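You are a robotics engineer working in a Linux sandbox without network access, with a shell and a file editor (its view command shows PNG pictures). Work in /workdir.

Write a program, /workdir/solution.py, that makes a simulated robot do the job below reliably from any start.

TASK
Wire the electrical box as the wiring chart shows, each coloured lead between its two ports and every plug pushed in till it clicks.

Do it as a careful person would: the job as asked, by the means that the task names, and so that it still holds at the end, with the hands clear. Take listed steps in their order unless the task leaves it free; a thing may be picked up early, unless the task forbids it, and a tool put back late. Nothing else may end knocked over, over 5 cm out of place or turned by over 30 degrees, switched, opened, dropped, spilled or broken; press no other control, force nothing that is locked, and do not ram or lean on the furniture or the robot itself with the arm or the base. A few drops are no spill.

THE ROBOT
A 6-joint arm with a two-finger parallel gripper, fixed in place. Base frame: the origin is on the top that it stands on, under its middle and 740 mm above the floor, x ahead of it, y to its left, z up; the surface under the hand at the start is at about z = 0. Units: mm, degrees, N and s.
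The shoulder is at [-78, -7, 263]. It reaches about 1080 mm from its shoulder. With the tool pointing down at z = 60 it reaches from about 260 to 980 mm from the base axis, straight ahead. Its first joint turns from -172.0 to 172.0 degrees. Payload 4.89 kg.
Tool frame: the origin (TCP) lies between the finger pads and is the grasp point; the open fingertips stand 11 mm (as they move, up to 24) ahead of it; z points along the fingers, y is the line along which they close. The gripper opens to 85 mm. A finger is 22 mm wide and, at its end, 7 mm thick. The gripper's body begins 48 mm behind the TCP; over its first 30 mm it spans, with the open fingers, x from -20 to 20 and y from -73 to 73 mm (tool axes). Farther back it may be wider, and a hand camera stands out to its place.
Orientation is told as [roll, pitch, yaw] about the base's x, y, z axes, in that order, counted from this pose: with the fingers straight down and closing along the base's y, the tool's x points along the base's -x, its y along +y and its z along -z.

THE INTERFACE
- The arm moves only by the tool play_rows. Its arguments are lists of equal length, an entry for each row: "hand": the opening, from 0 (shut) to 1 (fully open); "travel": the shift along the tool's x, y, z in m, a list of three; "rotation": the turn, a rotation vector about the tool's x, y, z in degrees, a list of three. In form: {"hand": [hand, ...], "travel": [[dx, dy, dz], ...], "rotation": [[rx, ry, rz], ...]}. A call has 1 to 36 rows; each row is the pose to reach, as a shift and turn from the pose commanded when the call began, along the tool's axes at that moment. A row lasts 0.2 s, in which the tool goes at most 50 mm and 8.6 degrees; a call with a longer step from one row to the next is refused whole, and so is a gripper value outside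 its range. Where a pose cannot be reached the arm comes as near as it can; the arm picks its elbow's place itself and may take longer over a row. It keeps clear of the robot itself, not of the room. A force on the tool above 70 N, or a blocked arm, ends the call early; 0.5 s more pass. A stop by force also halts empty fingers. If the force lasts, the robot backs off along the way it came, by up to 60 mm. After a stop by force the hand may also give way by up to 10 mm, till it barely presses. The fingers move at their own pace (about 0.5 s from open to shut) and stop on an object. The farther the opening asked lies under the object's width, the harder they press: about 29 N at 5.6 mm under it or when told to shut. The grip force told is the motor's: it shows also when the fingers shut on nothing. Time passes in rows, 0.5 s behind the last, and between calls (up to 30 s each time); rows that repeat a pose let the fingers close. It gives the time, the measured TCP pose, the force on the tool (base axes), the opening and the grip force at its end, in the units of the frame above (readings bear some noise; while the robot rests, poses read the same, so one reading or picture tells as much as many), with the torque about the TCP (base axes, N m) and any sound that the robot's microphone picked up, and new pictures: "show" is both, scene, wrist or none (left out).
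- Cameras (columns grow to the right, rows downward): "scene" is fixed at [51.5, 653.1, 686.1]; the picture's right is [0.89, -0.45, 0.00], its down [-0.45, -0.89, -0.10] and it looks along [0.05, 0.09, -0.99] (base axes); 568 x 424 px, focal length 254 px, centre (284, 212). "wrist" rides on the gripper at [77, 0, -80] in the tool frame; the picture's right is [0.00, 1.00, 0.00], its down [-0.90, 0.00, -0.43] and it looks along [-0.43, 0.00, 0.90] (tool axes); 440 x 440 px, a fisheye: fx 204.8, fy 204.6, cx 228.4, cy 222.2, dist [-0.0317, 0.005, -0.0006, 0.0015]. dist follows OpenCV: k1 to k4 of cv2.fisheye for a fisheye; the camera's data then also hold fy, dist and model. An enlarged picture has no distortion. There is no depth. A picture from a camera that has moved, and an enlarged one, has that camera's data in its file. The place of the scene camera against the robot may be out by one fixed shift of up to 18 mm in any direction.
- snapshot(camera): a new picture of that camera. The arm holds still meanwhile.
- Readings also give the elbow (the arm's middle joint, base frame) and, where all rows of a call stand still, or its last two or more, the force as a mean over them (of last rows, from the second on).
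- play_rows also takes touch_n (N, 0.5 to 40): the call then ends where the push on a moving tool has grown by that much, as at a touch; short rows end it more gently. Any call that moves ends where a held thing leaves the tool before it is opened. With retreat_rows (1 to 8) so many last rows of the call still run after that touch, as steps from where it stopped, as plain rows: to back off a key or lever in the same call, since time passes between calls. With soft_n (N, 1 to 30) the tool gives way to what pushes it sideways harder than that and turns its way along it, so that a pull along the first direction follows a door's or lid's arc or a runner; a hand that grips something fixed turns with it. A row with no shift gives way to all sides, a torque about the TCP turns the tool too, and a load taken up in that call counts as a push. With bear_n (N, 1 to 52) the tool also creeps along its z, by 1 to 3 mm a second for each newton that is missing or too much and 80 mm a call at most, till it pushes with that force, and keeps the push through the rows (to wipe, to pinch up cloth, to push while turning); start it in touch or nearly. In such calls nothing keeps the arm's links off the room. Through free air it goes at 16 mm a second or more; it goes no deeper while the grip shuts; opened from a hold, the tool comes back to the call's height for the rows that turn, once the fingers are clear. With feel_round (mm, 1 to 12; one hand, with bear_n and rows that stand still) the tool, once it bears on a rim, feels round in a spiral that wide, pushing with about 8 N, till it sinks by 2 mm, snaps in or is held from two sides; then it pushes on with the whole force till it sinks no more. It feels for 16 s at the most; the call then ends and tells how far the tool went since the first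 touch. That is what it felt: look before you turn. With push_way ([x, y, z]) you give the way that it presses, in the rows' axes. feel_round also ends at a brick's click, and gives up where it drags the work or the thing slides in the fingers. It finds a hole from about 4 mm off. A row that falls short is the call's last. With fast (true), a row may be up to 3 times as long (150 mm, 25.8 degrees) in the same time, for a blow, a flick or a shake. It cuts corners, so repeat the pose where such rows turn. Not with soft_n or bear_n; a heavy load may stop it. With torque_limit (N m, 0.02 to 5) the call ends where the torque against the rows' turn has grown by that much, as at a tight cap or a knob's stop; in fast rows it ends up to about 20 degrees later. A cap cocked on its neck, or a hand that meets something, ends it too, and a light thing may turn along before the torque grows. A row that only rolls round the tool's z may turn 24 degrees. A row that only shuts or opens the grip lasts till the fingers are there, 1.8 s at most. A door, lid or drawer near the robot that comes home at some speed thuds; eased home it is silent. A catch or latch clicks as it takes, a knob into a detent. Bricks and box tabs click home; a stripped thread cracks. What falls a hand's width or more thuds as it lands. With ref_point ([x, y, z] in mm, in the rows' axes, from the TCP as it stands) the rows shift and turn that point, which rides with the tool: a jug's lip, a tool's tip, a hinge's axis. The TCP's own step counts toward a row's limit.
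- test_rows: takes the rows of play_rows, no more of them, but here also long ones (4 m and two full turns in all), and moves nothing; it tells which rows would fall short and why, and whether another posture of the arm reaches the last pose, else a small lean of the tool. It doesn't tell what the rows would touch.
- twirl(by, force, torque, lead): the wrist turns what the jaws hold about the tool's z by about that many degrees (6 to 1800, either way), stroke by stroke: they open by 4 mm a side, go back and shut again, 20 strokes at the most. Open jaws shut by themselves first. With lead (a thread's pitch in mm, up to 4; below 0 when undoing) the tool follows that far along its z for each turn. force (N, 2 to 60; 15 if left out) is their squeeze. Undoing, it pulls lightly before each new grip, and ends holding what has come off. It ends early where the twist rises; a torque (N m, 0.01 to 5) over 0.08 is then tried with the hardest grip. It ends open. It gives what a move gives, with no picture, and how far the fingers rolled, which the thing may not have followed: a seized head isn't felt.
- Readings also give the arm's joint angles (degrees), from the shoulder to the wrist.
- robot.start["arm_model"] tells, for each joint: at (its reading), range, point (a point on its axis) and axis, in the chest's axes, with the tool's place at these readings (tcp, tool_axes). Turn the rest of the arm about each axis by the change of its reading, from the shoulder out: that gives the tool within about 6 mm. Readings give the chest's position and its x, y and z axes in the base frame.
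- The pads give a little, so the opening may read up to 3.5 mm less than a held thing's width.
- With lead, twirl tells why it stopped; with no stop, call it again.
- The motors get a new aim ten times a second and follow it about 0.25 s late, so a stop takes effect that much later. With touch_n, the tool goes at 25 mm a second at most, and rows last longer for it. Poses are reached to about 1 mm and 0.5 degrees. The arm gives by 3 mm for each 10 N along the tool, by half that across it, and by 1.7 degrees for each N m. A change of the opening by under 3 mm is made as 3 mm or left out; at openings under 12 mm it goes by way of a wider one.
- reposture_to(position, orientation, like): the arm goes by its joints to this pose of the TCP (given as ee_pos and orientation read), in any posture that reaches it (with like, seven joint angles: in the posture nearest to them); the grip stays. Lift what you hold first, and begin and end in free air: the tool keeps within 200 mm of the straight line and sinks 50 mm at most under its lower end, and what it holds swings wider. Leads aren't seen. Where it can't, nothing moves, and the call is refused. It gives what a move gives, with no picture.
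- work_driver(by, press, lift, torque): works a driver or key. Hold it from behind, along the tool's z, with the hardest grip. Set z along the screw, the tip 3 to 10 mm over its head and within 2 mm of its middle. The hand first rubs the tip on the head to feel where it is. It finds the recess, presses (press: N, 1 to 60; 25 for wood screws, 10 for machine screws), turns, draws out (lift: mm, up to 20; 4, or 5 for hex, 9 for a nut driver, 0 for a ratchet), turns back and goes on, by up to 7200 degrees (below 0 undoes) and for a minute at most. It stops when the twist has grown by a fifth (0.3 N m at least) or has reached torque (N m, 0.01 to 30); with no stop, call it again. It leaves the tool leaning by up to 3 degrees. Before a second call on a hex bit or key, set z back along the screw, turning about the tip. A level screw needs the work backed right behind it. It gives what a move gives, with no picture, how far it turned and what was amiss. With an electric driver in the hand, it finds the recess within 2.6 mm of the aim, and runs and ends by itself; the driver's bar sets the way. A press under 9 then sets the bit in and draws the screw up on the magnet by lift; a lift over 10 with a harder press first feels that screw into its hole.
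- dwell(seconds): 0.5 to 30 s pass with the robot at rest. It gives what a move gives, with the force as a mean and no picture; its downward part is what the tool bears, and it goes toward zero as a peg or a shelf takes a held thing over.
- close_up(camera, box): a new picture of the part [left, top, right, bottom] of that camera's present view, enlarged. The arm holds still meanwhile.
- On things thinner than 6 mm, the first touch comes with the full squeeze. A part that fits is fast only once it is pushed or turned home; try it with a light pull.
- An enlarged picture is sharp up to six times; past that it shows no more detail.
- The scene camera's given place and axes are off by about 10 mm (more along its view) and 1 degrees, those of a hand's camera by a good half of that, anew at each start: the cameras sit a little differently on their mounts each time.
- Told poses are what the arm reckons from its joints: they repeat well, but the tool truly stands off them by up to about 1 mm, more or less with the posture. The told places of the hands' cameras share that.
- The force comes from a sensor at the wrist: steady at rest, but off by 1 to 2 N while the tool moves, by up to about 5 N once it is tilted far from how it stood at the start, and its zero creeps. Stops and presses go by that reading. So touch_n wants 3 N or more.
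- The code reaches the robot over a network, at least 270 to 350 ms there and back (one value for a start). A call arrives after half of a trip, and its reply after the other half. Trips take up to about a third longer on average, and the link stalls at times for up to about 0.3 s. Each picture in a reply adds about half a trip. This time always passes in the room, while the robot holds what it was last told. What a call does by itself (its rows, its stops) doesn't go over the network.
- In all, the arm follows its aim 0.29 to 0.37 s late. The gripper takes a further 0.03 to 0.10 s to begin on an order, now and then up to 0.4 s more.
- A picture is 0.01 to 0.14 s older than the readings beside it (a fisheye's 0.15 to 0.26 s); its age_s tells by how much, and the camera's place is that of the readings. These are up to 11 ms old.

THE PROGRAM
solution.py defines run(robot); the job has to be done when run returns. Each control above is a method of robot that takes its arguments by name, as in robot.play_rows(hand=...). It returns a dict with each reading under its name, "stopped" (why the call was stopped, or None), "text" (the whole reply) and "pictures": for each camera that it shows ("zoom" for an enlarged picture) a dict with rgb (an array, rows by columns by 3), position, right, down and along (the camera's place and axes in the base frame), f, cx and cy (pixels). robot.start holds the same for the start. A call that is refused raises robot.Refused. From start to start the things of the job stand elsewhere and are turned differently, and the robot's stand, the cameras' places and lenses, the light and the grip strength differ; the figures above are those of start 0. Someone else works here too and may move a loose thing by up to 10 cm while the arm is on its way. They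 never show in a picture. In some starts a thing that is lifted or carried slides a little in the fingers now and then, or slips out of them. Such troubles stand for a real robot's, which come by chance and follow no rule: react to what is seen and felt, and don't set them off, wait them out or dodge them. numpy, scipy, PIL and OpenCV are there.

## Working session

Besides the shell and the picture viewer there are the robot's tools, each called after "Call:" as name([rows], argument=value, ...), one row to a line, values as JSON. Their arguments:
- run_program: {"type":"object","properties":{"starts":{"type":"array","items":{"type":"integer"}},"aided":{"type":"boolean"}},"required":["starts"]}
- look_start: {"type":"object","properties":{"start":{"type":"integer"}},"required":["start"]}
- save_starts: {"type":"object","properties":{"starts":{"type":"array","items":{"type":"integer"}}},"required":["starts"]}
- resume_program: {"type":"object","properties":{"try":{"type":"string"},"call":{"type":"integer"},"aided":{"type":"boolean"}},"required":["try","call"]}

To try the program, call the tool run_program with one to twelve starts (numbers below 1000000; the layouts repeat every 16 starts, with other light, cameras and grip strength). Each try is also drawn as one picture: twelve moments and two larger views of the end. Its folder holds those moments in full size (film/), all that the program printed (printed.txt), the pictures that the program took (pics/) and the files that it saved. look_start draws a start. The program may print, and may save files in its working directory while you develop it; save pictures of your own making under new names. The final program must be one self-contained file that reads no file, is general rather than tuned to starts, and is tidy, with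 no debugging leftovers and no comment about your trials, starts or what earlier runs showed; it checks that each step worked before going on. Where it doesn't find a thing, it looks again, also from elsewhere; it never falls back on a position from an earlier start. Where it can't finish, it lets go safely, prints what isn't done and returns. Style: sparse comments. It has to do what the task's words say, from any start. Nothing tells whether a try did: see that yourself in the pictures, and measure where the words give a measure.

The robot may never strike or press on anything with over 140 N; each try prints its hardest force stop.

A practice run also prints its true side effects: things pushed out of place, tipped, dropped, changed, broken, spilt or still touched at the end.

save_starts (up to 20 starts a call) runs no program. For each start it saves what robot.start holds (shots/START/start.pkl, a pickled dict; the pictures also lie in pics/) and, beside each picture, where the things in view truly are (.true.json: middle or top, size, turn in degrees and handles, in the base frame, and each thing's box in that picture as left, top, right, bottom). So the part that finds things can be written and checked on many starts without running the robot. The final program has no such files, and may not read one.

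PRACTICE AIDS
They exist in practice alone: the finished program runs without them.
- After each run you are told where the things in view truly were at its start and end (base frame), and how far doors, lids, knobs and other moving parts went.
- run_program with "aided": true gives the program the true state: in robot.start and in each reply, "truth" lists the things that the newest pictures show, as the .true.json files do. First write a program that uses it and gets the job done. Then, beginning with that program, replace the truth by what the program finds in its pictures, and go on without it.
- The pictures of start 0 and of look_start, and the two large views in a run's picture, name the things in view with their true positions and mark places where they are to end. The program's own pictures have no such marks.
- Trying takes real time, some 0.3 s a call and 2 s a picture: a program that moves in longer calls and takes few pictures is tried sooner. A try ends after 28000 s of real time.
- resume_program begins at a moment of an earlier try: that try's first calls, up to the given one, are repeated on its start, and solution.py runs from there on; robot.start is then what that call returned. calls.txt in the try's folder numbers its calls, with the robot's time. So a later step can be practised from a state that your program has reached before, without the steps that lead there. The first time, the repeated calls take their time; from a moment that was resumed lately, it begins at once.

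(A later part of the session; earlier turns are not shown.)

View /workdir/v/t.png

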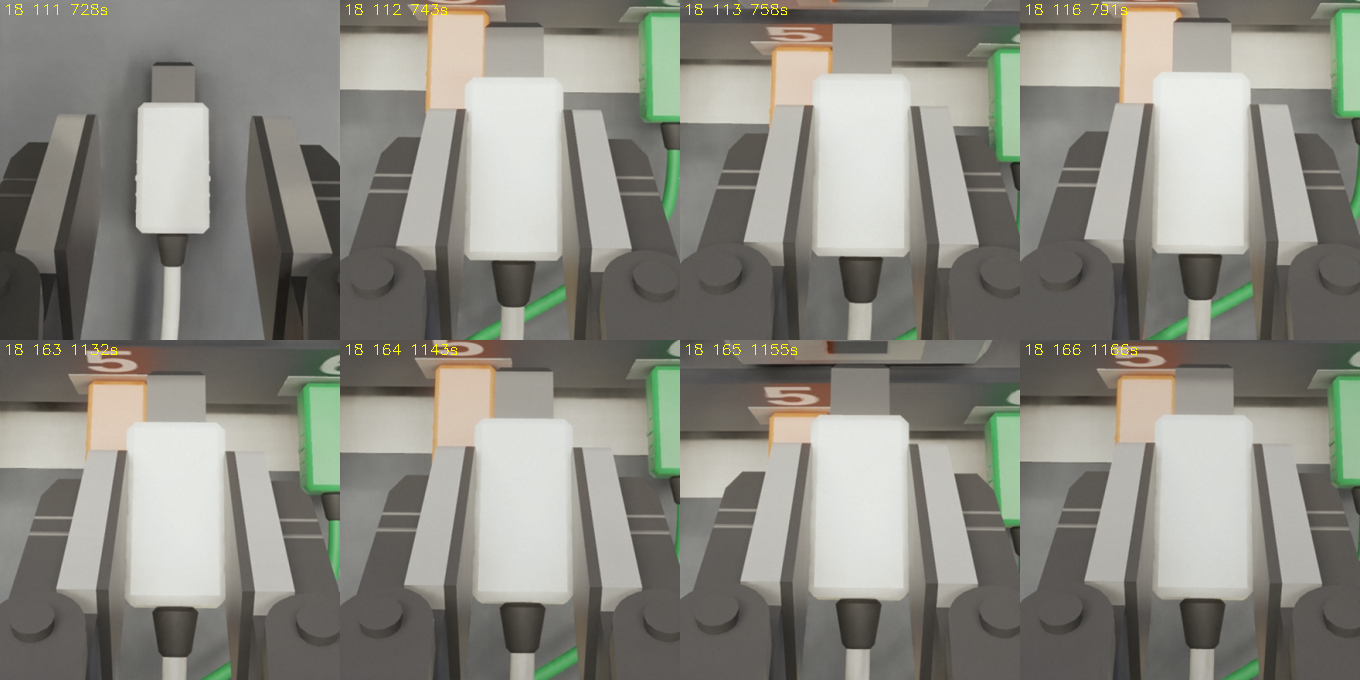

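```bash
cd /workdir; ls; wc -l src/*; cat mk.sh; cat src/a_base.py src/b_arm.py
```

```text
ba.py
ba2.py
cal6.pkl
cal6b.pkl
dump.py
e1.py
ed.py
exp1.py
exp2.py
exp3.py
expc.py
fake.py
lib.py
m1.py
m2.py
m3.py
matf.py
mk.sh
mont.py
off.py
pics
rep.py
rep.sh
runs
shots
solution.py
src
src_030
src_031
src_032
st.py
start0
sv.py
t1.py
t10.py
t11.py
t12.py
t13.py
t14.py
t15.py
t16.py
t17.py
t18.py
t19.py
t2.py
t20.py
t21.py
t22.py
t23.py
t24.py
t25.py
t26.py
t27.py
t28.py
t29.py
t3.py
t30.py
t31.py
t32.py
t33.py
t34.py
t35.py
t36.py
t37.py
t4.py
t5.py
t6.py
t7.py
t8.py
t9.py
tile.py
v
   167 src/a_base.py
   240 src/b_arm.py
   133 src/c_bench.py
   228 src/d_plugs.py
    53 src/e_chart.py
   159 src/f_table.py
   662 src/g_job.py
    20 src/x_cal.py
    37 src/x_collect.py
    27 src/x_feel.py
    23 src/x_force.py
    33 src/x_hang.py
    31 src/x_hang2.py
    15 src/x_lay.py
    40 src/x_t.py
     4 src/x_t2.py
     2 src/x_under.py
    11 src/y_resume.py
    31 src/z_debug.py
  1916 total
cat src/[a-h]_*.py ${1:+src/$1.py} src/z_debug.py > solution.py && python3 -c "import ast;ast.parse(open('solution.py').read())" && python3 -m pyflakes solution.py 2>/dev/null | head
"""Wires the electrical box: reads the chart, then plugs each lead into its two ports.

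Work is done in a bench frame: origin on the table under the middle of the port face,
x into the box, y to the left, z up. A pose is (x, y, z, heading, tilt, roll), in mm and degrees.
"""
import collections
import functools
import itertools
import math

import cv2
import numpy as np
from numpy.lib.stride_tricks import sliding_window_view
from scipy.optimize import least_squares, linear_sum_assignment
from scipy.sparse.csgraph import dijkstra, minimum_spanning_tree
from scipy.spatial.transform import Rotation as Rot

COLOURS = ("red", "orange", "yellow", "green", "blue", "white")
WHITE = COLOURS.index("white")
HUES = np.array([4.0, 36.0, 54.0, 146.0, -150.0])
PORT_NAMES = ("1", "2", "3", "4", "5", "6", "COMP", "FAN", "PUMP", "VALVE", "FLOW", "ALARM")
PORTS = np.array([[0.0, pitch * (2.5 - i), z] for pitch, z in ((64, 40), (76, 106)) for i in range(6)])
MAT_HALF = (145.0, 420.0)
MAT_MIDDLE = -165.0
TABLE_EDGE = -340.0
BODY = np.array([16.0, 9.0, 7.0])
NOSE = np.array([5.0, 5.4, 3.4])
LEAD_LENGTH = 300.0
FINGER_TIP = 23.5
FINGER_HALF = 11.0
FULL_OPEN = 85.0
TILT = 35.0
DOWN = np.diag([-1.0, 1.0, -1.0])
UP = np.array([0.0, 0.0, 1.0])


class Trouble(Exception):
    """A step did not work; the caller looks again and decides anew."""


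def unit(v):
    return v / np.linalg.norm(v, axis=-1, keepdims=True)


def wrap(angle):
    return (angle + 180.0) % 360.0 - 180.0


def ahead(heading):
    return np.array([math.cos(math.radians(heading)), math.sin(math.radians(heading)), 0.0])


def bearing(way):
    return math.degrees(math.atan2(way[1], way[0]))


def turn(angles):
    """Axes (forward, left, up) for rows of (heading, tilt, roll); tilt lifts the front."""
    a = np.asarray(angles, float)
    return Rot.from_euler("ZXY", np.stack([a[..., 0], a[..., 2], -a[..., 1]], -1), degrees=True).as_matrix()


def angles_of(axes):
    heading, roll, dip = Rot.from_matrix(axes).as_euler("ZXY", degrees=True)
    return np.array([heading, -dip, roll])


def tool_axes(pose):
    return turn(np.asarray(pose, float)[..., 3:]) @ DOWN


def ramp(values, low, high):
    return np.clip((values - low) / (high - low), 0, 1)


def pose_at(point, heading=0.0, tilt=0.0, roll=0.0):
    return np.array([*point, heading, tilt, roll], float)


def shifted(pose, by):
    return np.concatenate([pose[:3] + by, pose[3:]])


def compose(pose, local):
    axes = turn(pose[3:])
    return np.concatenate([pose[:3] + axes @ local[:3], angles_of(axes @ turn(local[3:]))])


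def inverse(pose):
    axes = turn(pose[3:]).T
    return np.concatenate([-axes @ pose[:3], angles_of(axes)])


def raised(pose, height):
    return shifted(pose, UP * max(0.0, height - pose[2]))


def grid(origin, along_u, along_v, width, height):
    u, v = np.meshgrid(np.arange(width), np.arange(height))
    return np.asarray(origin, float) + u[..., None] * np.asarray(along_u) + v[..., None] * np.asarray(along_v)


def pixels(image, uv):
    """Bilinear values of an image at any array of pixel positions."""
    flat = np.ascontiguousarray(uv, np.float32).reshape(-1, 2)
    padded = np.concatenate([flat, np.zeros((-len(flat) % 512, 2), np.float32)]).reshape(-1, 512, 2)
    out = cv2.remap(image, padded, None, cv2.INTER_LINEAR, borderMode=cv2.BORDER_REPLICATE)
    return out.reshape(-1, *image.shape[2:])[:len(flat)].reshape(*uv.shape[:-1], *image.shape[2:])


class Block:
    """A box that the arm has to stay out of."""

    def __init__(self, low, high, pose=(0, 0, 0, 0, 0, 0)):
        self.low, self.high = np.array(low, float), np.array(high, float)
        self.place, self.axes = np.array(pose[:3], float), turn(pose[3:])

    def distance(self, points):
        local = (points - self.place) @ self.axes
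        return np.linalg.norm(np.maximum(np.maximum(self.low - local, local - self.high), 0), axis=-1)


class Frame:
    """Where the bench lies in the robot's base frame."""

    def __init__(self, x=0.0, y=0.0, z=0.0, heading=0.0):
        self.values = np.array([x, y, z, heading], float)
        self.origin = self.values[:3]
        self.axes = turn([heading, 0, 0])


class View:
    """A picture with its camera, in a given frame and with a correction of the camera's mount."""

    def __init__(self, picture, frame, mount=None):
        self.picture = picture
        self.rgb = picture.get("rgb")
        axes = np.stack([picture["right"], picture["down"], picture["along"]], 1).astype(float)
        place = np.array(picture["position"], float)
        if mount is not None:
            place = place + axes @ mount[:3]
            axes = axes @ Rot.from_rotvec(mount[3:], degrees=True).as_matrix()
        self.place = frame.axes.T @ (place - frame.origin)
        self.axes = frame.axes.T @ axes
        self.focal = np.array([picture["f"], picture.get("fy", picture["f"])], float)
        self.centre = np.array([picture["cx"], picture["cy"]], float)
        self.dist = picture["dist"] if picture.get("model") == "fisheye" else None

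    def project(self, points):
        p = (np.asarray(points, float) - self.place) @ self.axes
        if self.dist is None:
            return self.centre + self.focal * p[..., :2] / np.maximum(p[..., 2:], 1.0)
        radius = np.linalg.norm(p[..., :2], axis=-1, keepdims=True) + 1e-9
        angle = np.arctan2(radius, p[..., 2:])
        bent = angle * np.polyval([*self.dist[::-1], 1.0], angle ** 2)
        return self.centre + self.focal * p[..., :2] * bent / radius

    def sees(self, points, margin=2.0):
        uv = self.project(points)
        size = np.array(self.rgb.shape[1::-1])
        seen = np.all((uv > margin) & (uv < size - 1 - margin), -1) & ((points - self.place) @ self.axes[:, 2] > 20)
        if self.dist is not None:
            seen &= np.linalg.norm(uv - self.centre, axis=-1) < 0.48 * size[0]
        return seen

    def sample(self, points, image=None):
        return pixels(self.rgb if image is None else image, self.project(points))


# ---------------------------------------------------------------- the arm

HOME = np.array([-170.0, 0.0, 220.0, 0.0, 10.0, 0.0])


def hand_spheres(opening):
    """Rows of (x, y, z, radius) in tool axes that cover the hand behind the pads."""
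    half = opening / 2
    rows = [(0, 0, -78, 24), (0, 0, -115, 40), (0, 0, -150, 40), (0, 0, -190, 42),
            (84, 0, -92, 24), (55, 0, -115, 10), (-43, 0, -98, 18), (-43, 0, -116, 18)]
    for side, x in itertools.product((-1, 1), (-8, 8)):
        rows += [(0.5 * x, side * (half + 7), -2, 8), (x, side * (half + 12), -20, 12),
                 (x, side * (half + 24), -27, 11), (x, side * (half / 2 + 39), -48, 12),
                 (x, side * (half / 4 + 55), -70, 13), (x, side * 28, -76, 14)]
    return np.array(rows, float)


class Arm:
    """Moves the tool along checked paths and takes pictures with the wrist camera."""

    def __init__(self, robot):
        self.robot = robot
        self.reading = robot.start
        self.frame = Frame()
        self.mount = np.zeros(6)
        self.opening = min(FULL_OPEN, robot.start["grip_width"])
        self.aim = self.measured()
        self.heard = ""
        self.solids = []
        self.lens = {k: v for k, v in robot.start["pictures"]["wrist"].items() if k != "rgb"}
        self.size = robot.start["pictures"]["wrist"]["rgb"].shape[0]
        camera = View(self.lens, self.frame)
        self.camera_place = self.aim[1].T @ (camera.place - self.aim[0])
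        self.camera_axes = self.aim[1].T @ camera.axes
        self._measure_links(robot.start)

    def _measure_links(self, start):
        model = start["arm_model"]
        base, shoulder, _, elbow, wrist1, wrist2, flange = np.array(model["point"]) + start["chest position"]
        side, tool = np.array(model["axis"][1]), np.array(model["axis"][6])
        wrist3 = flange - tool * ((flange - wrist2) @ tool)
        self.base = base
        self.upper = np.linalg.norm(np.cross(elbow - shoulder, side))
        self.fore = np.linalg.norm(np.cross(wrist1 - elbow, side))
        self.offsets = [(p - base) @ side for p in (shoulder, elbow, wrist3)]
        self.wrist = np.linalg.norm(wrist3 - wrist2)
        self.tool = np.linalg.norm(np.array(model["tcp"]) + start["chest position"] - wrist3)
        self.ranges = np.array(model["range"], float)

    def measured(self):
        angles = Rot.from_euler("xyz", self.reading["orientation"], degrees=True)
        return np.array(self.reading["ee_pos"], float), angles.as_matrix() @ DOWN

    def to_base(self, poses):
        return np.asarray(poses)[..., :3] @ self.frame.axes.T + self.frame.origin, self.frame.axes @ tool_axes(poses)

    def to_bench(self, place, axes):
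        return self.unwound(np.concatenate([self.frame.axes.T @ (place - self.frame.origin),
                                            angles_of(self.frame.axes.T @ axes @ DOWN)]))

    @property
    def pose(self):
        return self.to_bench(*self.measured())

    @property
    def width(self):
        return self.reading["grip_width"]

    @property
    def force(self):
        return self.frame.axes.T @ np.array(self.reading.get("mean force", self.reading["ft_force"]), float)

    def solve(self, poses):
        """Inverse kinematics in the start's posture: joint angles and spheres along the links."""
        place, axes = self.to_base(np.atleast_2d(poses))
        along = axes[:, :, 2]
        wrist3 = place - self.tool * along
        out = wrist3 - self.base
        swing = np.arctan2(out[:, 1], out[:, 0]) - np.arcsin(np.clip(self.offsets[2] / np.hypot(*out[:, :2].T), -1, 1))
        radial = np.stack([np.cos(swing), np.sin(swing), 0 * swing], 1)
        side = np.cross(UP, radial)
        link = unit(np.cross(along, side))
        wrist2 = wrist3 - self.wrist * link
        reach, rise = np.sum((wrist2 - self.base) * radial, 1), wrist2[:, 2] - self.base[2]
        cosine = (reach ** 2 + rise ** 2 - self.upper ** 2 - self.fore ** 2) / (2 * self.upper * self.fore)
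        bend = np.arccos(np.clip(cosine, -1, 1))
        lean = np.arctan2(reach, rise) - np.arctan2(self.fore * np.sin(bend), self.upper + self.fore * np.cos(bend))
        roll = np.arctan2(np.sum(along * np.cross(link, -axes[:, :, 0]), 1), np.sum(link * -axes[:, :, 0], 1))
        elbow = self.base + self.upper * (radial * np.sin(lean)[:, None] + UP * np.cos(lean)[:, None])
        wrist1 = wrist2 - side * (self.offsets[2] - self.offsets[1])
        centres = [wrist3, wrist3 - 15 * along, wrist2, wrist2 - 15 * link, wrist1, wrist1 - 15 * side,
                   (wrist1 + wrist2) / 2, elbow + side * self.offsets[0]]
        centres += [wrist1 + t * (elbow - wrist1) for t in (0.15, 0.3, 0.45, 0.6, 1.0)]
        centres = (np.stack(centres, 1) - self.frame.origin) @ self.frame.axes
        return np.degrees(np.stack([swing, lean, bend, roll], 1)), centres

    def unwound(self, pose):
        """The same pose, with its heading counted so that the last joint stays within its range."""
        pose = np.array(pose, float)
        swing, _, _, roll = self.solve(pose)[0][0]
        straight = swing - roll - self.frame.values[3]
        pose[3] = straight + wrap(pose[3] - straight)
        return pose

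    def within_joints(self, poses):
        joints = self.solve(poses)[0]
        limits = self.ranges[[0, 1, 3, 6]] + [[2, -2], [2, -2], [10, 0], [2, -2]]
        return bool(np.all(joints > limits[:, 0]) and np.all(joints < limits[:, 1]))

    def clearance(self, poses, opening, tips=False, table=True, also=()):
        """The least distance of the links and the hand, with or without its fingertips, from solids and table."""
        poses = np.atleast_2d(poses)
        links, hand = self.solve(poses)[1], hand_spheres(opening)
        if tips:
            hand = np.concatenate([hand, [(x, y * (opening / 2 + 3), z, 6) for x in (-6, 6) for y in (-1, 1) for z in (8, 18)]])
        centres = np.concatenate([poses[:, None, :3] + hand[:, :3] @ tool_axes(poses).transpose(0, 2, 1), links], 1)
        radii = np.concatenate([hand[:, 3], np.full(links.shape[1], 58.0)])
        gaps = [solid.distance(centres) for solid in [*self.solids, *also]] + [centres[..., 2] + 1e3 * (not table)]
        return float(np.min(np.array(gaps) - radii))

    def line(self, start, poses, step, swing=7.0, ease=1):
        """Rows through the poses; running means over so many rows ease the ends and the corners."""
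        points = np.array([start] + [self.unwound(p) for p in poses])
        change = np.diff(points, axis=0)
        cost = np.maximum(np.linalg.norm(change[:, :3], axis=1) / step, np.linalg.norm(change[:, 3:], axis=1) / swing)
        knots = np.concatenate([[0], np.cumsum(cost + 1e-6)])
        count = math.ceil(knots[-1])
        window = np.ones(ease if count > 2 else 1)
        window = np.convolve(window, window) if ease > 3 else window
        at = np.arange(2 - len(window), count + len(window)) / count * knots[-1]
        return np.stack([np.convolve(np.interp(at, knots, column), window / window.sum(), "valid") for column in points.T], 1)

    def _relative(self, rows, opening):
        place, axes = self.to_base(rows)
        turns = Rot.from_matrix(self.aim[1].T @ axes).as_rotvec(degrees=True)
        for last, this in zip(turns, turns[1:]):
            if np.linalg.norm(this - last) > 200:
                this -= 360 * unit(this if this.any() else -last)
        return dict(hand=[float(np.clip(opening / FULL_OPEN, 0, 1))] * len(rows),
                    travel=((place - self.aim[0]) @ self.aim[1] / 1000).tolist(), rotation=turns.tolist())

    def reaches(self, poses):
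        """Asks the robot whether it can go through the poses without meeting itself."""
        if not self.within_joints(poses):
            return False
        rows = [self.to_bench(*self.aim)]
        for pose in poses:
            change = self.unwound(pose) - rows[-1]
            parts = 1 + int(abs(change[3]) // 80)
            rows += [rows[-1] + change * (k + 1) / parts for k in range(parts)]
        try:
            return "fall short" not in self.robot.test_rows(**self._relative(np.array(rows[1:]), self.opening))["text"]
        except self.robot.Refused:
            return False

    def route(self, goal, opening, then=(), heights=(150, 230, 90, 300)):
        """A clear way to a pose over the leads, from where further poses can be reached too; or None."""
        start = self.to_bench(*self.aim)
        margin = min(12.0, self.clearance([start, goal], opening, True) - 1.0)
        if not self.within_joints([goal, *then]) or self.clearance(goal, opening, True) < 5:
            return None
        ways = [[raised(start, height), raised(goal, height), goal] for height in heights]
        ways.insert(0 if np.linalg.norm(goal[:3] - start[:3]) < 60 else 1, [goal])
        upright = pose_at(raised(start, 230)[:3], start[3])
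        ways += [[raised(start, 150), HOME, raised(goal, 150), goal], [upright, HOME, raised(goal, 150), goal], [HOME, goal]]
        clear = (way for way in ways if self.clearance(self.line(start, way, 15.0), opening, True) > margin)
        return next((way for way in itertools.islice(clear, 4 if then else 8) if self.reaches([*way, *then])), None)

    def travel(self, goal, opening, **options):
        way = self.route(goal, opening, **options)
        return way is not None and not self.follow(way, opening=opening, rest=2)

    def _play(self, rows, **options):
        self.reading = self.robot.play_rows(**self._relative(rows, self.opening), **options)
        text = self.reading["text"]
        self.heard += " ".join(line for line in text.splitlines() if line.startswith("heard"))
        stopped = self.reading["stopped"] or ("out of reach" if "out of reach" in text else None)
        self.aim = self.measured() if stopped or "bear_n" in options else self.to_base(rows[-1])
        return stopped

    def follow(self, poses, step=45.0, ease=2, opening=None, rest=0, **options):
        """Goes through the poses; returns why it was stopped, or None."""
        if opening is not None:
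            self.opening = opening
        rows = self.line(self.to_bench(*self.aim), poses, step, ease=ease)
        rows = np.concatenate([rows, np.repeat(rows[-1:], rest, 0)])
        while len(rows):
            count = min(36, len(rows))
            while abs(rows[count - 1, 3] - rows[0, 3]) > 140:
                count -= 1
            stopped = self._play(rows[:count], **options)
            if stopped:
                return stopped
            rows = rows[count:]
        return None

    def go(self, poses, **options):
        stopped = self.follow(poses, **options)
        if stopped:
            raise Trouble(stopped)

    def settle(self, pose, tolerance=0.35):
        """Takes out what is left between the tool and a pose that it has just been sent to."""
        for _ in range(2):
            error = self.pose - self.unwound(pose)
            if np.linalg.norm(error[:3]) < tolerance and np.abs(error[3:]).max() < 0.4:
                break
            self.aim = self.measured()
            self.go([pose], rest=2)

    def grip(self, opening):
        self.opening = opening
        self._play(np.repeat([self.to_bench(*self.aim)], 3, 0))

    def press(self, way, force, rows=5, **options):
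        """Stands still and bears with the force along a way given in the bench frame."""
        way = self.aim[1].T @ self.frame.axes @ way
        return self._play(np.repeat([self.to_bench(*self.aim)], rows, 0), bear_n=force, push_way=way.tolist(), **options)

    def camera(self, pose=None):
        """The wrist camera at a pose, without a picture."""
        place, axes = self.measured() if pose is None else self.to_base(pose)
        right, down, along = (axes @ self.camera_axes).T
        lens = dict(self.lens, position=place + axes @ self.camera_place, right=right, down=down, along=along)
        return View(lens, self.frame, self.mount)

    def snapshot(self):
        return View(self.robot.snapshot(camera="wrist")["pictures"]["wrist"], self.frame, self.mount)

    def look(self, points, margin=4.0):
        """An enlarged wrist picture that takes in the points; the arm is at rest and free."""
        uv = self.camera().project(points).reshape(-1, 2)
        low, high = uv.min(0), uv.max(0)
        half = float(np.clip((high - low).max() / 2 + margin, self.size / 12, self.size * 0.3))
        u, v = np.clip((low + high) / 2, half, self.size - half)
        reply = self.robot.close_up(camera="wrist", box=[int(u - half), int(v - half), int(u + half), int(v + half)])
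        self.aim = self.measured()
        return View(reply["pictures"]["zoom"], self.frame, self.mount)
```

```bash
cd /workdir; cat src/g_job.py
```

```text
# ---------------------------------------------------------------- holding a plug

SEATED = -16.5
SEARCH = ((0, 0), (0, 1.2), (0, -1.2), (1.2, 0), (-1.2, 0), (0, 2.5), (0, -2.5))
SIDE_FACE = grid([-15.5, 0, -6.5], [1, 0, 0], [0, 0, 1], 32, 14)


def plug_at(port, depth):
    return pose_at(PORTS[port] + [depth, 0, 0])


def before(port):
    """Where a plug waits to go in: a little high, so that it hides the hole from the camera."""
    return shifted(plug_at(port, -44), 7.5 * UP)


class Hand:
    """Takes plugs, carries them and pushes them home. The grip is the tool's pose in the held plug's axes."""

    def __init__(self, arm, tint):
        self.arm, self.tint = arm, tint
        self.held = self.grip = self.way_out = self.taken_at = None
        self.cords = []
        self.roll = 52.0

    def look(self, points, margin=4.0):
        return Sight(self.arm.look(points, margin), self.tint)

    @property
    def plug_pose(self):
        return compose(self.arm.pose, inverse(self.grip))

    def approach(self, pose):
        """The offset from which the open hand can come to a pose, from above or along its fingers; or None."""
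        if self.arm.clearance(pose, GRASP_OPENING) < 4:
            return None
        for offset in (45 * UP, -45 * tool_axes(pose)[:, 2]):
            poses = [shifted(pose, share * offset) for share in np.linspace(0, 1, 6)]
            if self.arm.within_joints(poses) and self.arm.clearance(poses, GRASP_OPENING, True, False, self.cords) > 3:
                return offset
        return None

    def suits(self, port, grip):
        """Whether the hand, with this grip, can push a plug home."""
        pose = compose(plug_at(port, SEATED), grip)
        across, _, along = tool_axes(pose).T
        front = pose[0] + FINGER_TIP * along[0] + FINGER_HALF * abs(across[0])
        face = SIDE_FACE + [SEATED, 0, 0] + PORTS[port] - pose[:3]
        bite = np.sum((np.abs(face @ across) < FINGER_HALF) & (face @ along < FINGER_TIP))
        return front < -1.5 and along[0] > 0.2 and bite > 45 and self.arm.within_joints(pose) and self.arm.clearance(pose, 18) > 4

    def close_on(self, plug, grasp, offset):
        """Comes down on a plug from the offset and grips it."""
        arm, pose = self.arm, grasp.pose(plug)
        arm.go([shifted(pose, 0.4 * offset)], step=15)
        if arm.follow([pose], step=5, touch_n=6):
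            if np.linalg.norm(arm.pose[:3] - pose[:3]) > 3:
                raise Trouble("a finger came down on something")
            pose = shifted(pose, 3 * UP)
            arm.go([pose], rest=1)
            log("TOUCHED")
        arm.grip(0)
        log("width", arm.width, arm.pose - arm.unwound(pose), arm.force)
        if not 12 < arm.width < 24:
            arm.follow([shifted(pose, 6 * UP)])
            raise Trouble("the fingers did not close on the plug")
        lift = np.linalg.norm((pose - compose(plug.upright, grasp.local(plug)))[:3])
        self.held, self.grip = plug, shifted(grasp.local(plug, True), lift * UP)
        self.way_out, self.taken_at = 0.7 * offset, arm.pose

    @property
    def holds_flat(self):
        return abs(self.arm.width - 2 * BODY[1]) < 0.65

    def winding(self, poses):
        """How far the wrist would turn the held plug on a way through poses of its own."""
        return np.ptp([self.arm.unwound(compose(pose, self.grip))[3] for pose in poses])

    def move(self, poses, **options):
        """Moves the held plug through poses of its own; returns why it was stopped, or None."""
        stopped = self.arm.follow([compose(pose, self.grip) for pose in poses], **options)
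        if self.arm.width < 10:
            self.grip = None
            raise Trouble("the plug slipped out")
        return stopped

    def carry(self, ways):
        """Draws the plug out and takes the first clear way, a list of legs (poses, step, ease); false if there is none."""
        arm = self.arm
        out = shifted(self.plug_pose, self.way_out)
        for way in ways:
            poses = [compose(pose, self.grip) for pose in [out] + [pose for leg in way for pose in leg[0]]]
            if arm.within_joints(poses) and arm.clearance(arm.line(poses[0], poses[1:], 15.0), 18) > 4 and arm.reaches(poses):
                log("carry", *[pose[:4] for leg in way for pose in leg[0]])
                for leg, step, ease in [([out], 15, 2), *way]:
                    stopped = self.move(leg, step=step, ease=ease)
                    if stopped:
                        raise Trouble(stopped)
                return True
        return False

    def check_grip(self):
        """Sees how the plug sits in the fingers; returns how far that moved its nose."""
        expected = Plug(self.held.colour, self.plug_pose)
        sight = self.look(expected.points(CORNERS * [24, 16, 16]))
        sight.chroma *= ramp(sight.light - np.percentile(sight.light, 90), -1.15, -0.85)
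        from_above = sight.view.place[0] > expected.place[0] - 40
        freedom = np.array([2, 0.5, 0.3, 1, 0.4, 1] if from_above else [2, 0.5, 1, 1, 2, 1])
        fits = [fit_plug(Plug(expected.colour, expected.pose + [0, 0, 0, 0, tilt, 0]), [sight],
                         (spread, 0.4, spread, 0.5, 2 * spread, 0.5), (2.0, 1.0, 0.5, 0.3), (expected.pose, freedom))
                for tilt, spread in ((0, 1.0), (-10, 4.0), (10, 4.0))]
        seen = max(fits, key=lambda fit: fit.score - strain(fit.pose, expected.pose, freedom) / 2)
        log("held", sight.view.number, seen.pose - expected.pose, [f.score for f in fits], self.arm.width)
        if seen.score < 0.2:
            raise Trouble("the plug was not seen in the fingers")
        self.grip = compose(inverse(seen.pose), self.arm.pose)
        return np.linalg.norm((seen.points([26, 0, 0]) - expected.points([26, 0, 0]))[1:])

    def line_up(self, port):
        """Holds the plug before its port; false if it has slid too far in the fingers to be pushed home."""
        for _ in range(3):
            self.move([before(port)], step=8, rest=2)
            moved = self.check_grip()
            if not self.suits(port, self.grip):
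                log("SLID")
                return False
            if moved < 2:
                break
        return True

    def push_home(self, port, offset=0.0):
        """Pushes the held plug in, bearing down a little as the arm gives upwards; returns if its nose entered and if it clicked."""
        arm = self.arm
        arm.heard = ""
        self.move([shifted(plug_at(port, SEATED + 3.5), offset)], step=2.5, touch_n=13, rest=1)
        log("push", self.plug_pose[0], arm.force, arm.heard)
        entered = self.plug_pose[0] > SEATED - 6
        if entered:
            arm.press(unit(np.array([1, 0, -0.25])), 28)
            log("press", self.plug_pose[0], arm.force, arm.heard, self.plug_pose[1:] - plug_at(port, 0)[1:])
            arm.follow([shifted(arm.pose, [0.38 * np.clip(arm.force[0], -19, -10), 0, 0])], rest=1)
            log("eased", self.plug_pose[0], arm.force)
        return entered, "snap" in arm.heard

    def insert(self, port):
        """Pushes the plug in and lets it go; without a click, tries a little to each side. False if it is still held."""
        self.way_out = np.array([-40.0, 0, 10])
        offsets = list(SEARCH)
        while offsets and self.line_up(port):
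            offset = np.array([0, *offsets.pop(0)])
            near = shifted(plug_at(port, -34), offset)
            self.move([near], step=8, rest=2)
            self.arm.settle(compose(near, self.grip))
            entered, clicked = self.push_home(port, offset)
            if clicked:
                self.release()
                return True
            if entered:
                offsets.sort(key=lambda pair: pair[1] >= 0)
            self.move([near], step=6)
        log("NOTIN")
        return False

    def press_again(self, plug, port):
        """Takes a plug that stands out of its port and pushes it home."""
        for grasp in PLUGGING_GRASPS:
            grip = grasp.local(plug, True)
            pose = compose(plug.pose, grip)
            if self.suits(port, grip) and self.arm.travel(shifted(pose, -45 * tool_axes(pose)[:, 2]), GRASP_OPENING, then=[pose]):
                self.arm.go([pose], step=5, touch_n=6)
                self.arm.grip(0)
                self.held, self.grip = plug, grip
                self.push_home(port)
                self.release()
                return
        raise Trouble("no grasp reaches the plug in its port")

    def take_cord(self, colour, pose):
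        """Pinches a cord that lies below the hand."""
        tip = pose[:3] + FINGER_TIP * tool_axes(pose)[:, 2]
        points = tip * [1, 1, 0] + grid([-8, -12, 3], [1, 0, 0], [0, 1, 0], 17, 25) @ turn([pose[3], 0, 0]).T
        across = self.look(points, 10).leads(points)[colour].mean(1)
        if not 2 < across.sum() < 12:
            raise Trouble("the cord is not where it was")
        self.arm.go([shifted(pose, (np.average(np.arange(25), weights=across) - 12) * ahead(pose[3] + 90))], step=5, opening=18, touch_n=6)
        self.arm.grip(0)
        log("cord", across.sum(), self.arm.width)
        if not 0.8 < self.arm.width < 8:
            raise Trouble("the fingers did not close on the cord")

    def release(self):
        """Opens the fingers where they are and draws them back, along their length or upwards."""
        arm = self.arm
        arm.grip(max(GRASP_OPENING, arm.width + 6))
        self.grip = None
        pose = arm.to_bench(*arm.aim)
        back, up = shifted(pose, -45 * tool_axes(pose)[:, 2]), shifted(pose, 45 * UP)
        arm.follow([back if pose[0] > -70 or arm.clearance(back, GRASP_OPENING) > 10 else up], step=15, rest=1)

    def lay_down(self, place):
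        """Sets the held plug on the table; one that is held by its wide faces is rolled over."""
        arm = self.arm
        poses = [pose_at([*place[:2], 22], place[3], 0, roll) for roll in (self.roll, -self.roll) if arm.width < 16]
        poses = [pose for pose in poses if arm.clearance([compose(shifted(pose, up * UP), self.grip) for up in (6, 30)], GRASP_OPENING) > 4
                 and arm.reaches([compose(pose, self.grip)])]
        pose = poses[0] if poses else pose_at([*place[:2], BODY[2] + 0.5], place[3])
        self.roll *= -1 if poses else 1
        while arm.clearance(compose(pose, self.grip), GRASP_OPENING) < 3 and pose[2] < 60:
            pose[2] += 2
        self.move([shifted(pose, 12 * UP)], step=15)
        if self.move([pose], step=4, touch_n=4):
            self.move([shifted(self.plug_pose, 4 * UP)], rest=1)
        self.release()

    def let_go(self):
        """Lays down what is still held, in the open, and draws the hand back."""
        if self.grip is not None and self.arm.width > 10:
            now = self.plug_pose
            place = now if now[2] < 25 else pose_at((np.clip(now[0], -270, -160), now[1], 30), now[3])
            try:
                self.move([pose_at((*place[:2], now[2]), now[3]), place], step=25)
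                self.lay_down(place)
                return
            except Trouble:
                pass
        if self.arm.pose[2] < 140 or self.arm.opening < GRASP_OPENING:
            self.release()


# ---------------------------------------------------------------- the job

HANG = 390.0
LANE = -250.0
SWEEP = ((-152, -22, 230, -15, 1.0), (-116, -85, 165, -25, 0.8), (-100, -25, 70, -10, 0.2))
LAID_CORD = np.array([(-20, 0), (-85, -6), (-150, -45), (-195, -40), (-228, 15), (-268, 122)])
SURVEY_POSES = np.array([(-93, 0, 350, 0, 0, 0), (-130, 90, 330, 15, 0, 0), (-130, -90, 300, -15, 0, 0)], float)
INSPECTION_POSES = np.array([(-70, 0, 250, 0, 20, 0), (-80, 40, 260, 10, 20, 0), (-80, -40, 260, -10, 20, 0)], float)
GAUGE_POSES = np.array([(50, 0, 330, 0, 0, 0), (45, 25, 270, 0, 0, 0), (20, 0, 300, 0, 0, 0)], float)
TOP_FACE = grid([-12, -5, BODY[2]], [4, 0, 0], [0, 5, 0], 7, 3)
HOPELESS = 14.0
TUG = 5.5
CROSSING = 5.0
ROUNDS = 80
PATIENCE = 12


class Job:
    def __init__(self, arm):
        self.arm = arm
        self.seated = {}
        self.tried = set()
        self.laid = np.zeros(len(COLOURS))
        self.attempts = [collections.Counter() for _ in COLOURS]
        self.misses = []
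        self.presses = collections.Counter()
        self.gauged = False
        find_box(arm)
        self.far = -np.sign((arm.frame.axes.T @ -arm.frame.origin)[1])
        self.visit(SURVEY_POSES, 0)
        self.hand = Hand(arm, neutral_tint(arm.look(GROUND)))
        self.wiring = read_chart(arm, self.hand.tint)
        self.furniture = list(arm.solids)
        log("chart", self.wiring.ravel(), arm.solids[-1].place)

    def open_ports(self, colour):
        return [port for port in self.wiring[colour] if port not in self.seated]

    def anchor(self, colour):
        """Where the cord of a lead leaves its one seated plug, or None."""
        return next((PORTS[port] + [-40, 0, 0] for port in self.wiring[colour] if port in self.seated), None)

    def note(self, port, colour):
        """Records the colour seated in a port, or with None that the port is empty."""
        self.seated.pop(port, None)
        if colour is not None:
            self.seated[port] = Plug(colour, plug_at(port, SEATED))
        self.arm.solids = self.furniture + [Block((-21, -8, -6), (16, 8, 6), plug.pose) for plug in self.seated.values()]
        self.hand.cords = [Block((-75, -10, -25), (-16, 10, 4), plug.pose) if port > 5 else Block((-45, -3, -8), (-16, 3, 2), plug.pose)
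                           for port, plug in self.seated.items()]

    def tries_at(self, colour, place, reach=15):
        """How often a plug of this colour has been gone for, in vain, at about this place."""
        return sum(other == colour and np.linalg.norm((there - place)[:2]) < reach for other, there in self.misses)

    def visit(self, poses, vantage):
        if not any(self.arm.travel(pose, GRASP_OPENING) for pose in np.roll(poses, -vantage, 0)):
            raise Trouble("there is no way to a place above the mat")

    def port_sights(self, ports):
        """Enlarged pictures of these ports, one for each half of the box, as (port, sight)."""
        for half in ([port for port in sorted(ports) if side * PORTS[port, 1] > 0] for side in (1, -1)):
            if half:
                yield from itertools.product(half, [self.hand.look(PORTS[half, None] + [-15, 0, 0] + CORNERS * [32, 20, 10])])

    def inspect(self, vantage):
        """Sees which of the ports worked on still hold their plugs."""
        self.visit(INSPECTION_POSES, vantage)
        for port, sight in self.port_sights(self.tried):
            plug = Plug(int(np.argwhere(self.wiring == port)[0, 0]), plug_at(port, SEATED))
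            shown = sight.view.sample(plug.points(TOP_FACE), sight.mask(plug.colour)).mean()
            hole = hole_response(sight.view, PORTS[port], 2, 2, 4)[0].max()
            there = shown > 0.3 and hole < 0.75
            if not there and port in self.seated or there and (shown < 0.6 or hole > 0.55): log("GONE" if not there else "doubt", port, shown, hole, sight.view.number)
< truncated lines 306-418 >
...e)) for cost, c, p in options])
        return min(options, key=lambda option: option[0])[1:]

    def examine(self, plug):
        """Looks at a plug from nearby."""
        inward = unit(np.array([-170, 0, 0]) - plug.place * [1, 1, 0] + 1e-3)
        views = itertools.product((0, 60, 120), (plug.heading, 0), (130, 190))
        if not any(self.arm.travel(pose_at(plug.place + inward * aside + UP * height - ahead(heading) * 10, heading, 10), GRASP_OPENING)
                   for aside, heading, height in views):
            raise Trouble("there is no way to look at the plug")
        sight = self.hand.look(plug.place + CORNERS * [58, 58, 0])
        found = find_plugs(sight, plug.colour, plug.place[:2] - 25, plug.place[:2] + 25, list(self.seated.values()), self.furniture)
        found = [p for p in found if p.score > (0.45 if p.colour != WHITE else 0.55 if on_mat(p.place, -25) else 0.7)]
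        log("examine", sight.view.number, *found)
        if not found:
            raise Trouble("the plug is not where it was")
        return settle_plug(max(found, key=lambda p: p.score - np.linalg.norm(p.place - plug.place) / 60), [sight]), sight

    def reach_for(self, plug, sight, port):
        """Brings the open hand before a plug, for the best grasp that the arm can reach."""
        refused = set()
        for cost, grasp, offset in self.grasps(plug, sight, port):
            if cost > HOPELESS:
                raise Trouble("other leads lie on the plug")
            pose = grasp.pose(plug)
            if grasp.lean not in refused and self.arm.travel(shifted(pose, offset), GRASP_OPENING, then=[pose]):
                self.attempts[plug.colour][grasp.lean] += 1
                log("grasp", plug, cost, grasp.lean, grasp.along, grasp.low, offset)
                return grasp, offset
            refused.add(grasp.lean)
        raise Trouble("no grasp reaches the plug")

    def pick(self, plug, port):
        """Takes hold of a plug; true if the hold serves to push it home."""
        plug, sight = self.examine(plug)
        sights = [sight]
        for _ in range(3):
            grasp, offset = self.reach_for(plug, sight, port)
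            sights.append(self.hand.look(plug.place + CORNERS * [30, 30, 7]))
            planned, plug = plug, settle_plug(plug, sights)
            log("nearer", sights[-1].view.number, plug)
            if plug.score < 0.65 * planned.score or np.linalg.norm(plug.place - planned.place) > 10:
                raise Trouble("the plug has been moved")
            if plug.on_side == planned.on_side and self.hand.approach(grasp.pose(plug)) is not None:
                self.hand.close_on(plug, grasp, offset)
                self.on_top(plug.colour)
                return self.hand.holds_flat and self.direct(plug, grasp, port) and self.hand.suits(port, self.hand.grip)
        raise Trouble("the plug lies otherwise than it seemed")

    def lane_ways(self, port, goal):
        """Ways that lift a loose lead clear, slowly lest it swing, and lay its other end flat behind the lane of the port."""
        hand, plug, y = self.hand, self.hand.held, PORTS[port, 1]
        if hand.plug_pose[2] > 30 or self.in_lane(plug):
            yield [([pose_at((-100, y, 70)), goal], 20, 3)]
        side, below = self.curl(plug), (self.table.partner(plug) or plug).place
        for aside, (inward, height), turned in itertools.product((130, 90, 50), ((0.0, HANG), (0.3, HANG), (0.6, HANG - 30)), (0, 25, 45)):
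            lift = pose_at((np.clip(below[0] + 30, -190, -90), below[1] * (1 - inward), 280), plug.upright[3] * (1 - inward))
            if hand.winding([hand.plug_pose, lift]) > 150:
                lift[3] = plug.heading
            top = pose_at([LANE, y + side * aside, height] + 45 * ahead(side * turned), side * turned)
            landed = pose_at((top[0], top[1] - side * 8, 302), top[3])
            sweep = [pose_at((x, y + side * across, z), side * (heading + share * turned)) for x, across, z, heading, share in SWEEP] + [goal]
            if hand.winding([top, *sweep]) < 150:
                yield [([lift], 30, 3), ([raised(lift, height)], 8, 2), ([top], 22, 5), ([landed], 15, 3), (sweep, 25, 5)]

    def low_ways(self, goal):
        """Ways to a place in front of the box that keep a plugged cord slack, and draw it out from under others first."""
        now, anchor = self.hand.plug_pose, self.anchor(self.hand.held.colour)
        height = goal[2] + 30 if goal[2] > 30 else 45
        among_cords = self.hand.cords and now[0] > -165 and abs(now[1]) < 260
        hub = goal[:2] if anchor is None else anchor[:2] - [150 if among_cords else 110, 0]
        for share, back in ((0.8 if among_cords else 0.3, 0), (0.6, 0), (0.3, 40), (0.9, 40)):
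            start = pose_at([*(now[:2] + share * (hub - now[:2]) - [back, 0]), 115 if among_cords else min(height, 100)], now[3])
            yield [([raised(now, 115)] * bool(among_cords and now[2] < 30) + [start, pose_at((min(goal[0], -120), goal[1], height), goal[3]),
                     shifted(goal, [-35 * (goal[2] > 30), 0, 10]), goal], 30, 3)]

    def resting_places(self):
        """Places that suit the cord of the held plug, each with the turn that leads there without a loop."""
        plug, anchor = self.hand.held, self.anchor(self.hand.held.colour)
        if anchor is None:
            heading = np.clip(wrap(plug.heading), -45, 45)
            for x, y in itertools.product(range(-110, -201, -30), range(-280, 281, 20)):
                yield pose_at((x, y, 30), heading), heading - wrap(plug.heading)
            return
        bent = wrap(plug.heading + 180)
        if abs(bent) > 120 and bent * (plug.place[1] - anchor[1]) > 0:
            bent -= math.copysign(360, bent)
        for side, (x, heading), aside in itertools.product((-1, 1), ((-195, 65), (-220, 85), (-245, 100), (-265, 115)), (30, 60, 90, 120, 145)):
            yield pose_at((x, anchor[1] + side * aside, 30), side * heading), side * (heading - 180) - bent

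    def crowding(self, place):
        """How much of other leads lies where the held plug would be laid and taken again."""
        strangers = [colour for colour in range(len(COLOURS)) if colour != self.hand.held.colour]
        return self.table.litter(strangers, [place[:3] - 20 * ahead(place[3]), place[:3] + 10 * ahead(place[3])], 65)

    def serves(self, place, port, flip):
        """Whether a plug laid at a place could be taken there, with the hand turned so, and pushed home."""
        there = Plug(0, pose_at([*place[:2], BODY[2]], place[3]))
        grasp = next((grasp for grasp in PLUGGING_GRASPS[::4] if grasp.lean[0] == flip and self.direct(there, grasp, port)), None)
        poses = [shifted(grasp.pose(there), [0, 25 * side, 0]) for side in (-1, 1) if grasp]
        return bool(poses) and all(self.hand.approach(pose) is not None for pose in poses) and self.arm.reaches(poses)

    def free_places(self, port):
        """Places with little else on them, from which the held plug can be taken for its port; best first."""
        arm, hand, plug = self.arm, self.hand, self.hand.held
        options = [(np.linalg.norm(place[:2] - plug.place[:2]) / 75 + abs(swing) / 120 + 3 * ramp(abs(swing), 100, 160) + 0.4 * self.crowding(place)
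                    + 1.5 * max(0, self.tries_at(plug.colour, place[:3], 75) - 1), place, swing) for place, swing in self.resting_places()]
        for (_, place, swing), flip in sorted(itertools.product(options, (0, 180)), key=lambda pair: pair[0][0] + pair[1] / 90):
            held = [arm.unwound(compose(raised(place, height), hand.grip)) for height in (30, 45)]
            if (abs(held[0][3] - hand.taken_at[3] - swing) < 90 and arm.within_joints(held) and arm.clearance(held, GRASP_OPENING) > 12
                    and self.serves(place, port, flip)):
                yield place

    def staging_ways(self, port):
        """Ways to where the held plug can be taken better: before its port, in the open, or at least nearer the middle."""
        hand = self.hand
        if self.anchor(hand.held.colour) is None and hand.holds_flat:
            places = [pose_at((x, PORTS[port, 1] + aside, 30)) for aside in (0, -25, 25) for x in (-100, -80, -125)]
            for place in itertools.islice((place for place in sorted(places, key=self.crowding) if self.serves(place, port, 0)), 2):
                yield from self.lane_ways(port, place)
        for place in itertools.islice(self.free_places(port), 6):
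            yield from self.low_ways(place)
        now = hand.plug_pose
        for share, height in itertools.product((0.45, 0.25), (max(now[2], 30), 115)):
            goal = pose_at([*(now[:2] + share * (np.array([-260, 0]) - now[:2])), height], now[3])
            yield [([raised(now, height), goal, pose_at([*goal[:2], 30], now[3])], 20, 3)]

    def transfer(self, plug, port):
        """Plugs a plug in; one that cannot be held for that is laid where it can."""
        hand, loose = self.hand, self.anchor(plug.colour) is None
        if self.pick(plug, port) and hand.carry(self.lane_ways(port, before(port)) if loose else self.low_ways(before(port))):
            self.tried.add(port)
            if hand.insert(port):
                self.note(port, plug.colour)
                self.attempts[plug.colour].clear()
                self.misses = [miss for miss in self.misses if miss[0] != plug.colour]
                log("SEATED", port)
                return
        if not hand.carry(self.staging_ways(port)):
            raise Trouble("there is no way to carry the plug")
        hand.lay_down(hand.plug_pose)
        log("STAGED")

    def still_end(self, colour):
        """The end of a lead that is to stay where it is while the other is drawn out."""
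        plugs = sorted((plug for plug in self.table.plugs if plug.colour == colour), key=lambda plug: self.curl(plug) == self.far)
        cells = MAP[self.table.masks[colour]]
        if self.anchor(colour) is not None or not len(cells):
            return self.anchor(colour)
        return plugs[self.attempts[colour]["tug"] % len(plugs)].place if plugs else cells[cells[:, 0].argmax()]

    def pulls(self, colour, pose, hold, origin):
        """Ways to pull a cord so that its loose end follows onto the open mat, with their costs."""
        stub, depth = LEAD_LENGTH + 20 - hold.length, 160 if self.anchor(colour) is None else 230
        strangers = [other for other in range(len(COLOURS)) if other != colour]
        for x, y in itertools.product(range(-130, -281, -15), range(-330, 331, 20)):
            goal = np.array([x, y, hold.point[2]])
            span, trail = np.linalg.norm(goal - origin), hold.end - goal
            slack = span < 0.85 * hold.length or self.anchor(colour) is None
            if slack and np.linalg.norm(trail) > np.linalg.norm(hold.end - hold.point) + 45:
                end = goal + trail * min(1.0, stub / np.linalg.norm(trail))
                cost = abs(end[0] + depth) / 25 + max(0, abs(end[1]) - 260) / 25 + max(0, 0.7 * hold.length - span) / 40
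                cost += np.linalg.norm(goal - hold.point) / 150 + 0.3 * self.table.litter(strangers, [goal, end], 50)
                goal = pose + pose_at(goal - hold.point + 3 * UP, np.clip(wrap(bearing(trail) - bearing(hold.end - hold.point)), -30, 30))
                yield cost, [shifted((7 * pose + goal) / 8, 16 * UP), shifted(goal, 14 * UP), goal]

    def tug(self, colour):
        """Brings a lead into the open by its cord, where its plugs are hidden or out of reach."""
        self.survey(0)
        arm, origin = self.arm, self.still_end(colour)
        holds = self.table.cord_holds(colour, origin)
        holds = holds[2 * self.attempts[colour]["tug"]::2][:12] + holds[:4] + holds[-4:]
        self.attempts[colour]["tug"] += 1
        for tilt, hold, flip in itertools.product((0, 25, -25), holds, (0, 180)):
            pose = Grasp(tilt, 0, flip, 0, 1).pose(Plug(colour, pose_at([*hold.point[:2], BODY[2]], hold.heading)))
            offset = self.hand.approach(pose)
            if offset is None:
                continue
            options = sorted(self.pulls(colour, pose, hold, origin), key=lambda pair: pair[0])
            ways = (way for _, way in options[:25] if arm.within_joints(way) and all(abs(arm.unwound(p)[3] - arm.unwound(pose)[3]) < 90 for p in way)
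                    and arm.clearance(arm.line(pose, way, 15.0), GRASP_OPENING, also=self.hand.cords) > 4)
            for way in itertools.islice(ways, 3):
                if arm.travel(shifted(pose, offset), GRASP_OPENING, then=[pose, *way]):
                    log("TUG", COLOURS[colour], pose, hold.length, hold.end, way[-1])
                    self.hand.take_cord(colour, pose)
                    arm.go(way, step=12, ease=4, rest=1)
                    self.hand.release()
                    self.on_top(colour)
                    return
        raise Trouble("no part of the cord can be taken")

    def step(self, vantage):
        """Does the next thing that the pictures call for; returns the vantage to look from next, or None at the end."""
        if self.tried:
            self.inspect(vantage)
        due = self.due()
        if self.seated and (not due or min(due.values()) > 5 and max(self.seated) < 6 and not self.gauged):
            for port, plug in self.gauge().items():
                log("PROUD", port, plug)
                self.presses[port] += 1
                self.hand.press_again(plug, port)
                return 0
            self.gauged = True
        if not due:
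            return None
        self.survey(vantage)
        colour, plug = self.choose(due)
        if plug is None and vantage == 0:
            return 1 + self.attempts[colour]["tug"] % 2
        self.attempts[colour]["all"] += 1
        if plug is None:
            self.tug(colour)
        else:
            log("next", plug, due[colour])
            self.misses.append((colour, plug.place))
            self.transfer(plug, due[colour])
        return 0

    def work(self):
        vantage = 0
        for _ in range(ROUNDS):
            try:
                vantage = self.step(vantage)
            except (Trouble, self.arm.robot.Refused) as trouble:
                log("TROUBLE", trouble)
                self.hand.let_go()
                vantage = 0
            if vantage is None:
                break
        self.visit(SURVEY_POSES, 0)


def run(robot):
    job = None
    try:
        job = Job(Arm(robot))
        job.work()
    except (Trouble, robot.Refused) as trouble:
        print("Stopped:", trouble)
    if job is None:
        print("Not done: no lead is plugged in.")
        return
    job.survey(0)  # debug
    missing = [f"{COLOURS[colour]} in {PORT_NAMES[port]}" for colour in range(len(COLOURS)) for port in job.open_ports(colour)]
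    print("Not done: " + ", ".join(missing) if missing else "All six leads are plugged in as the chart shows.")
```

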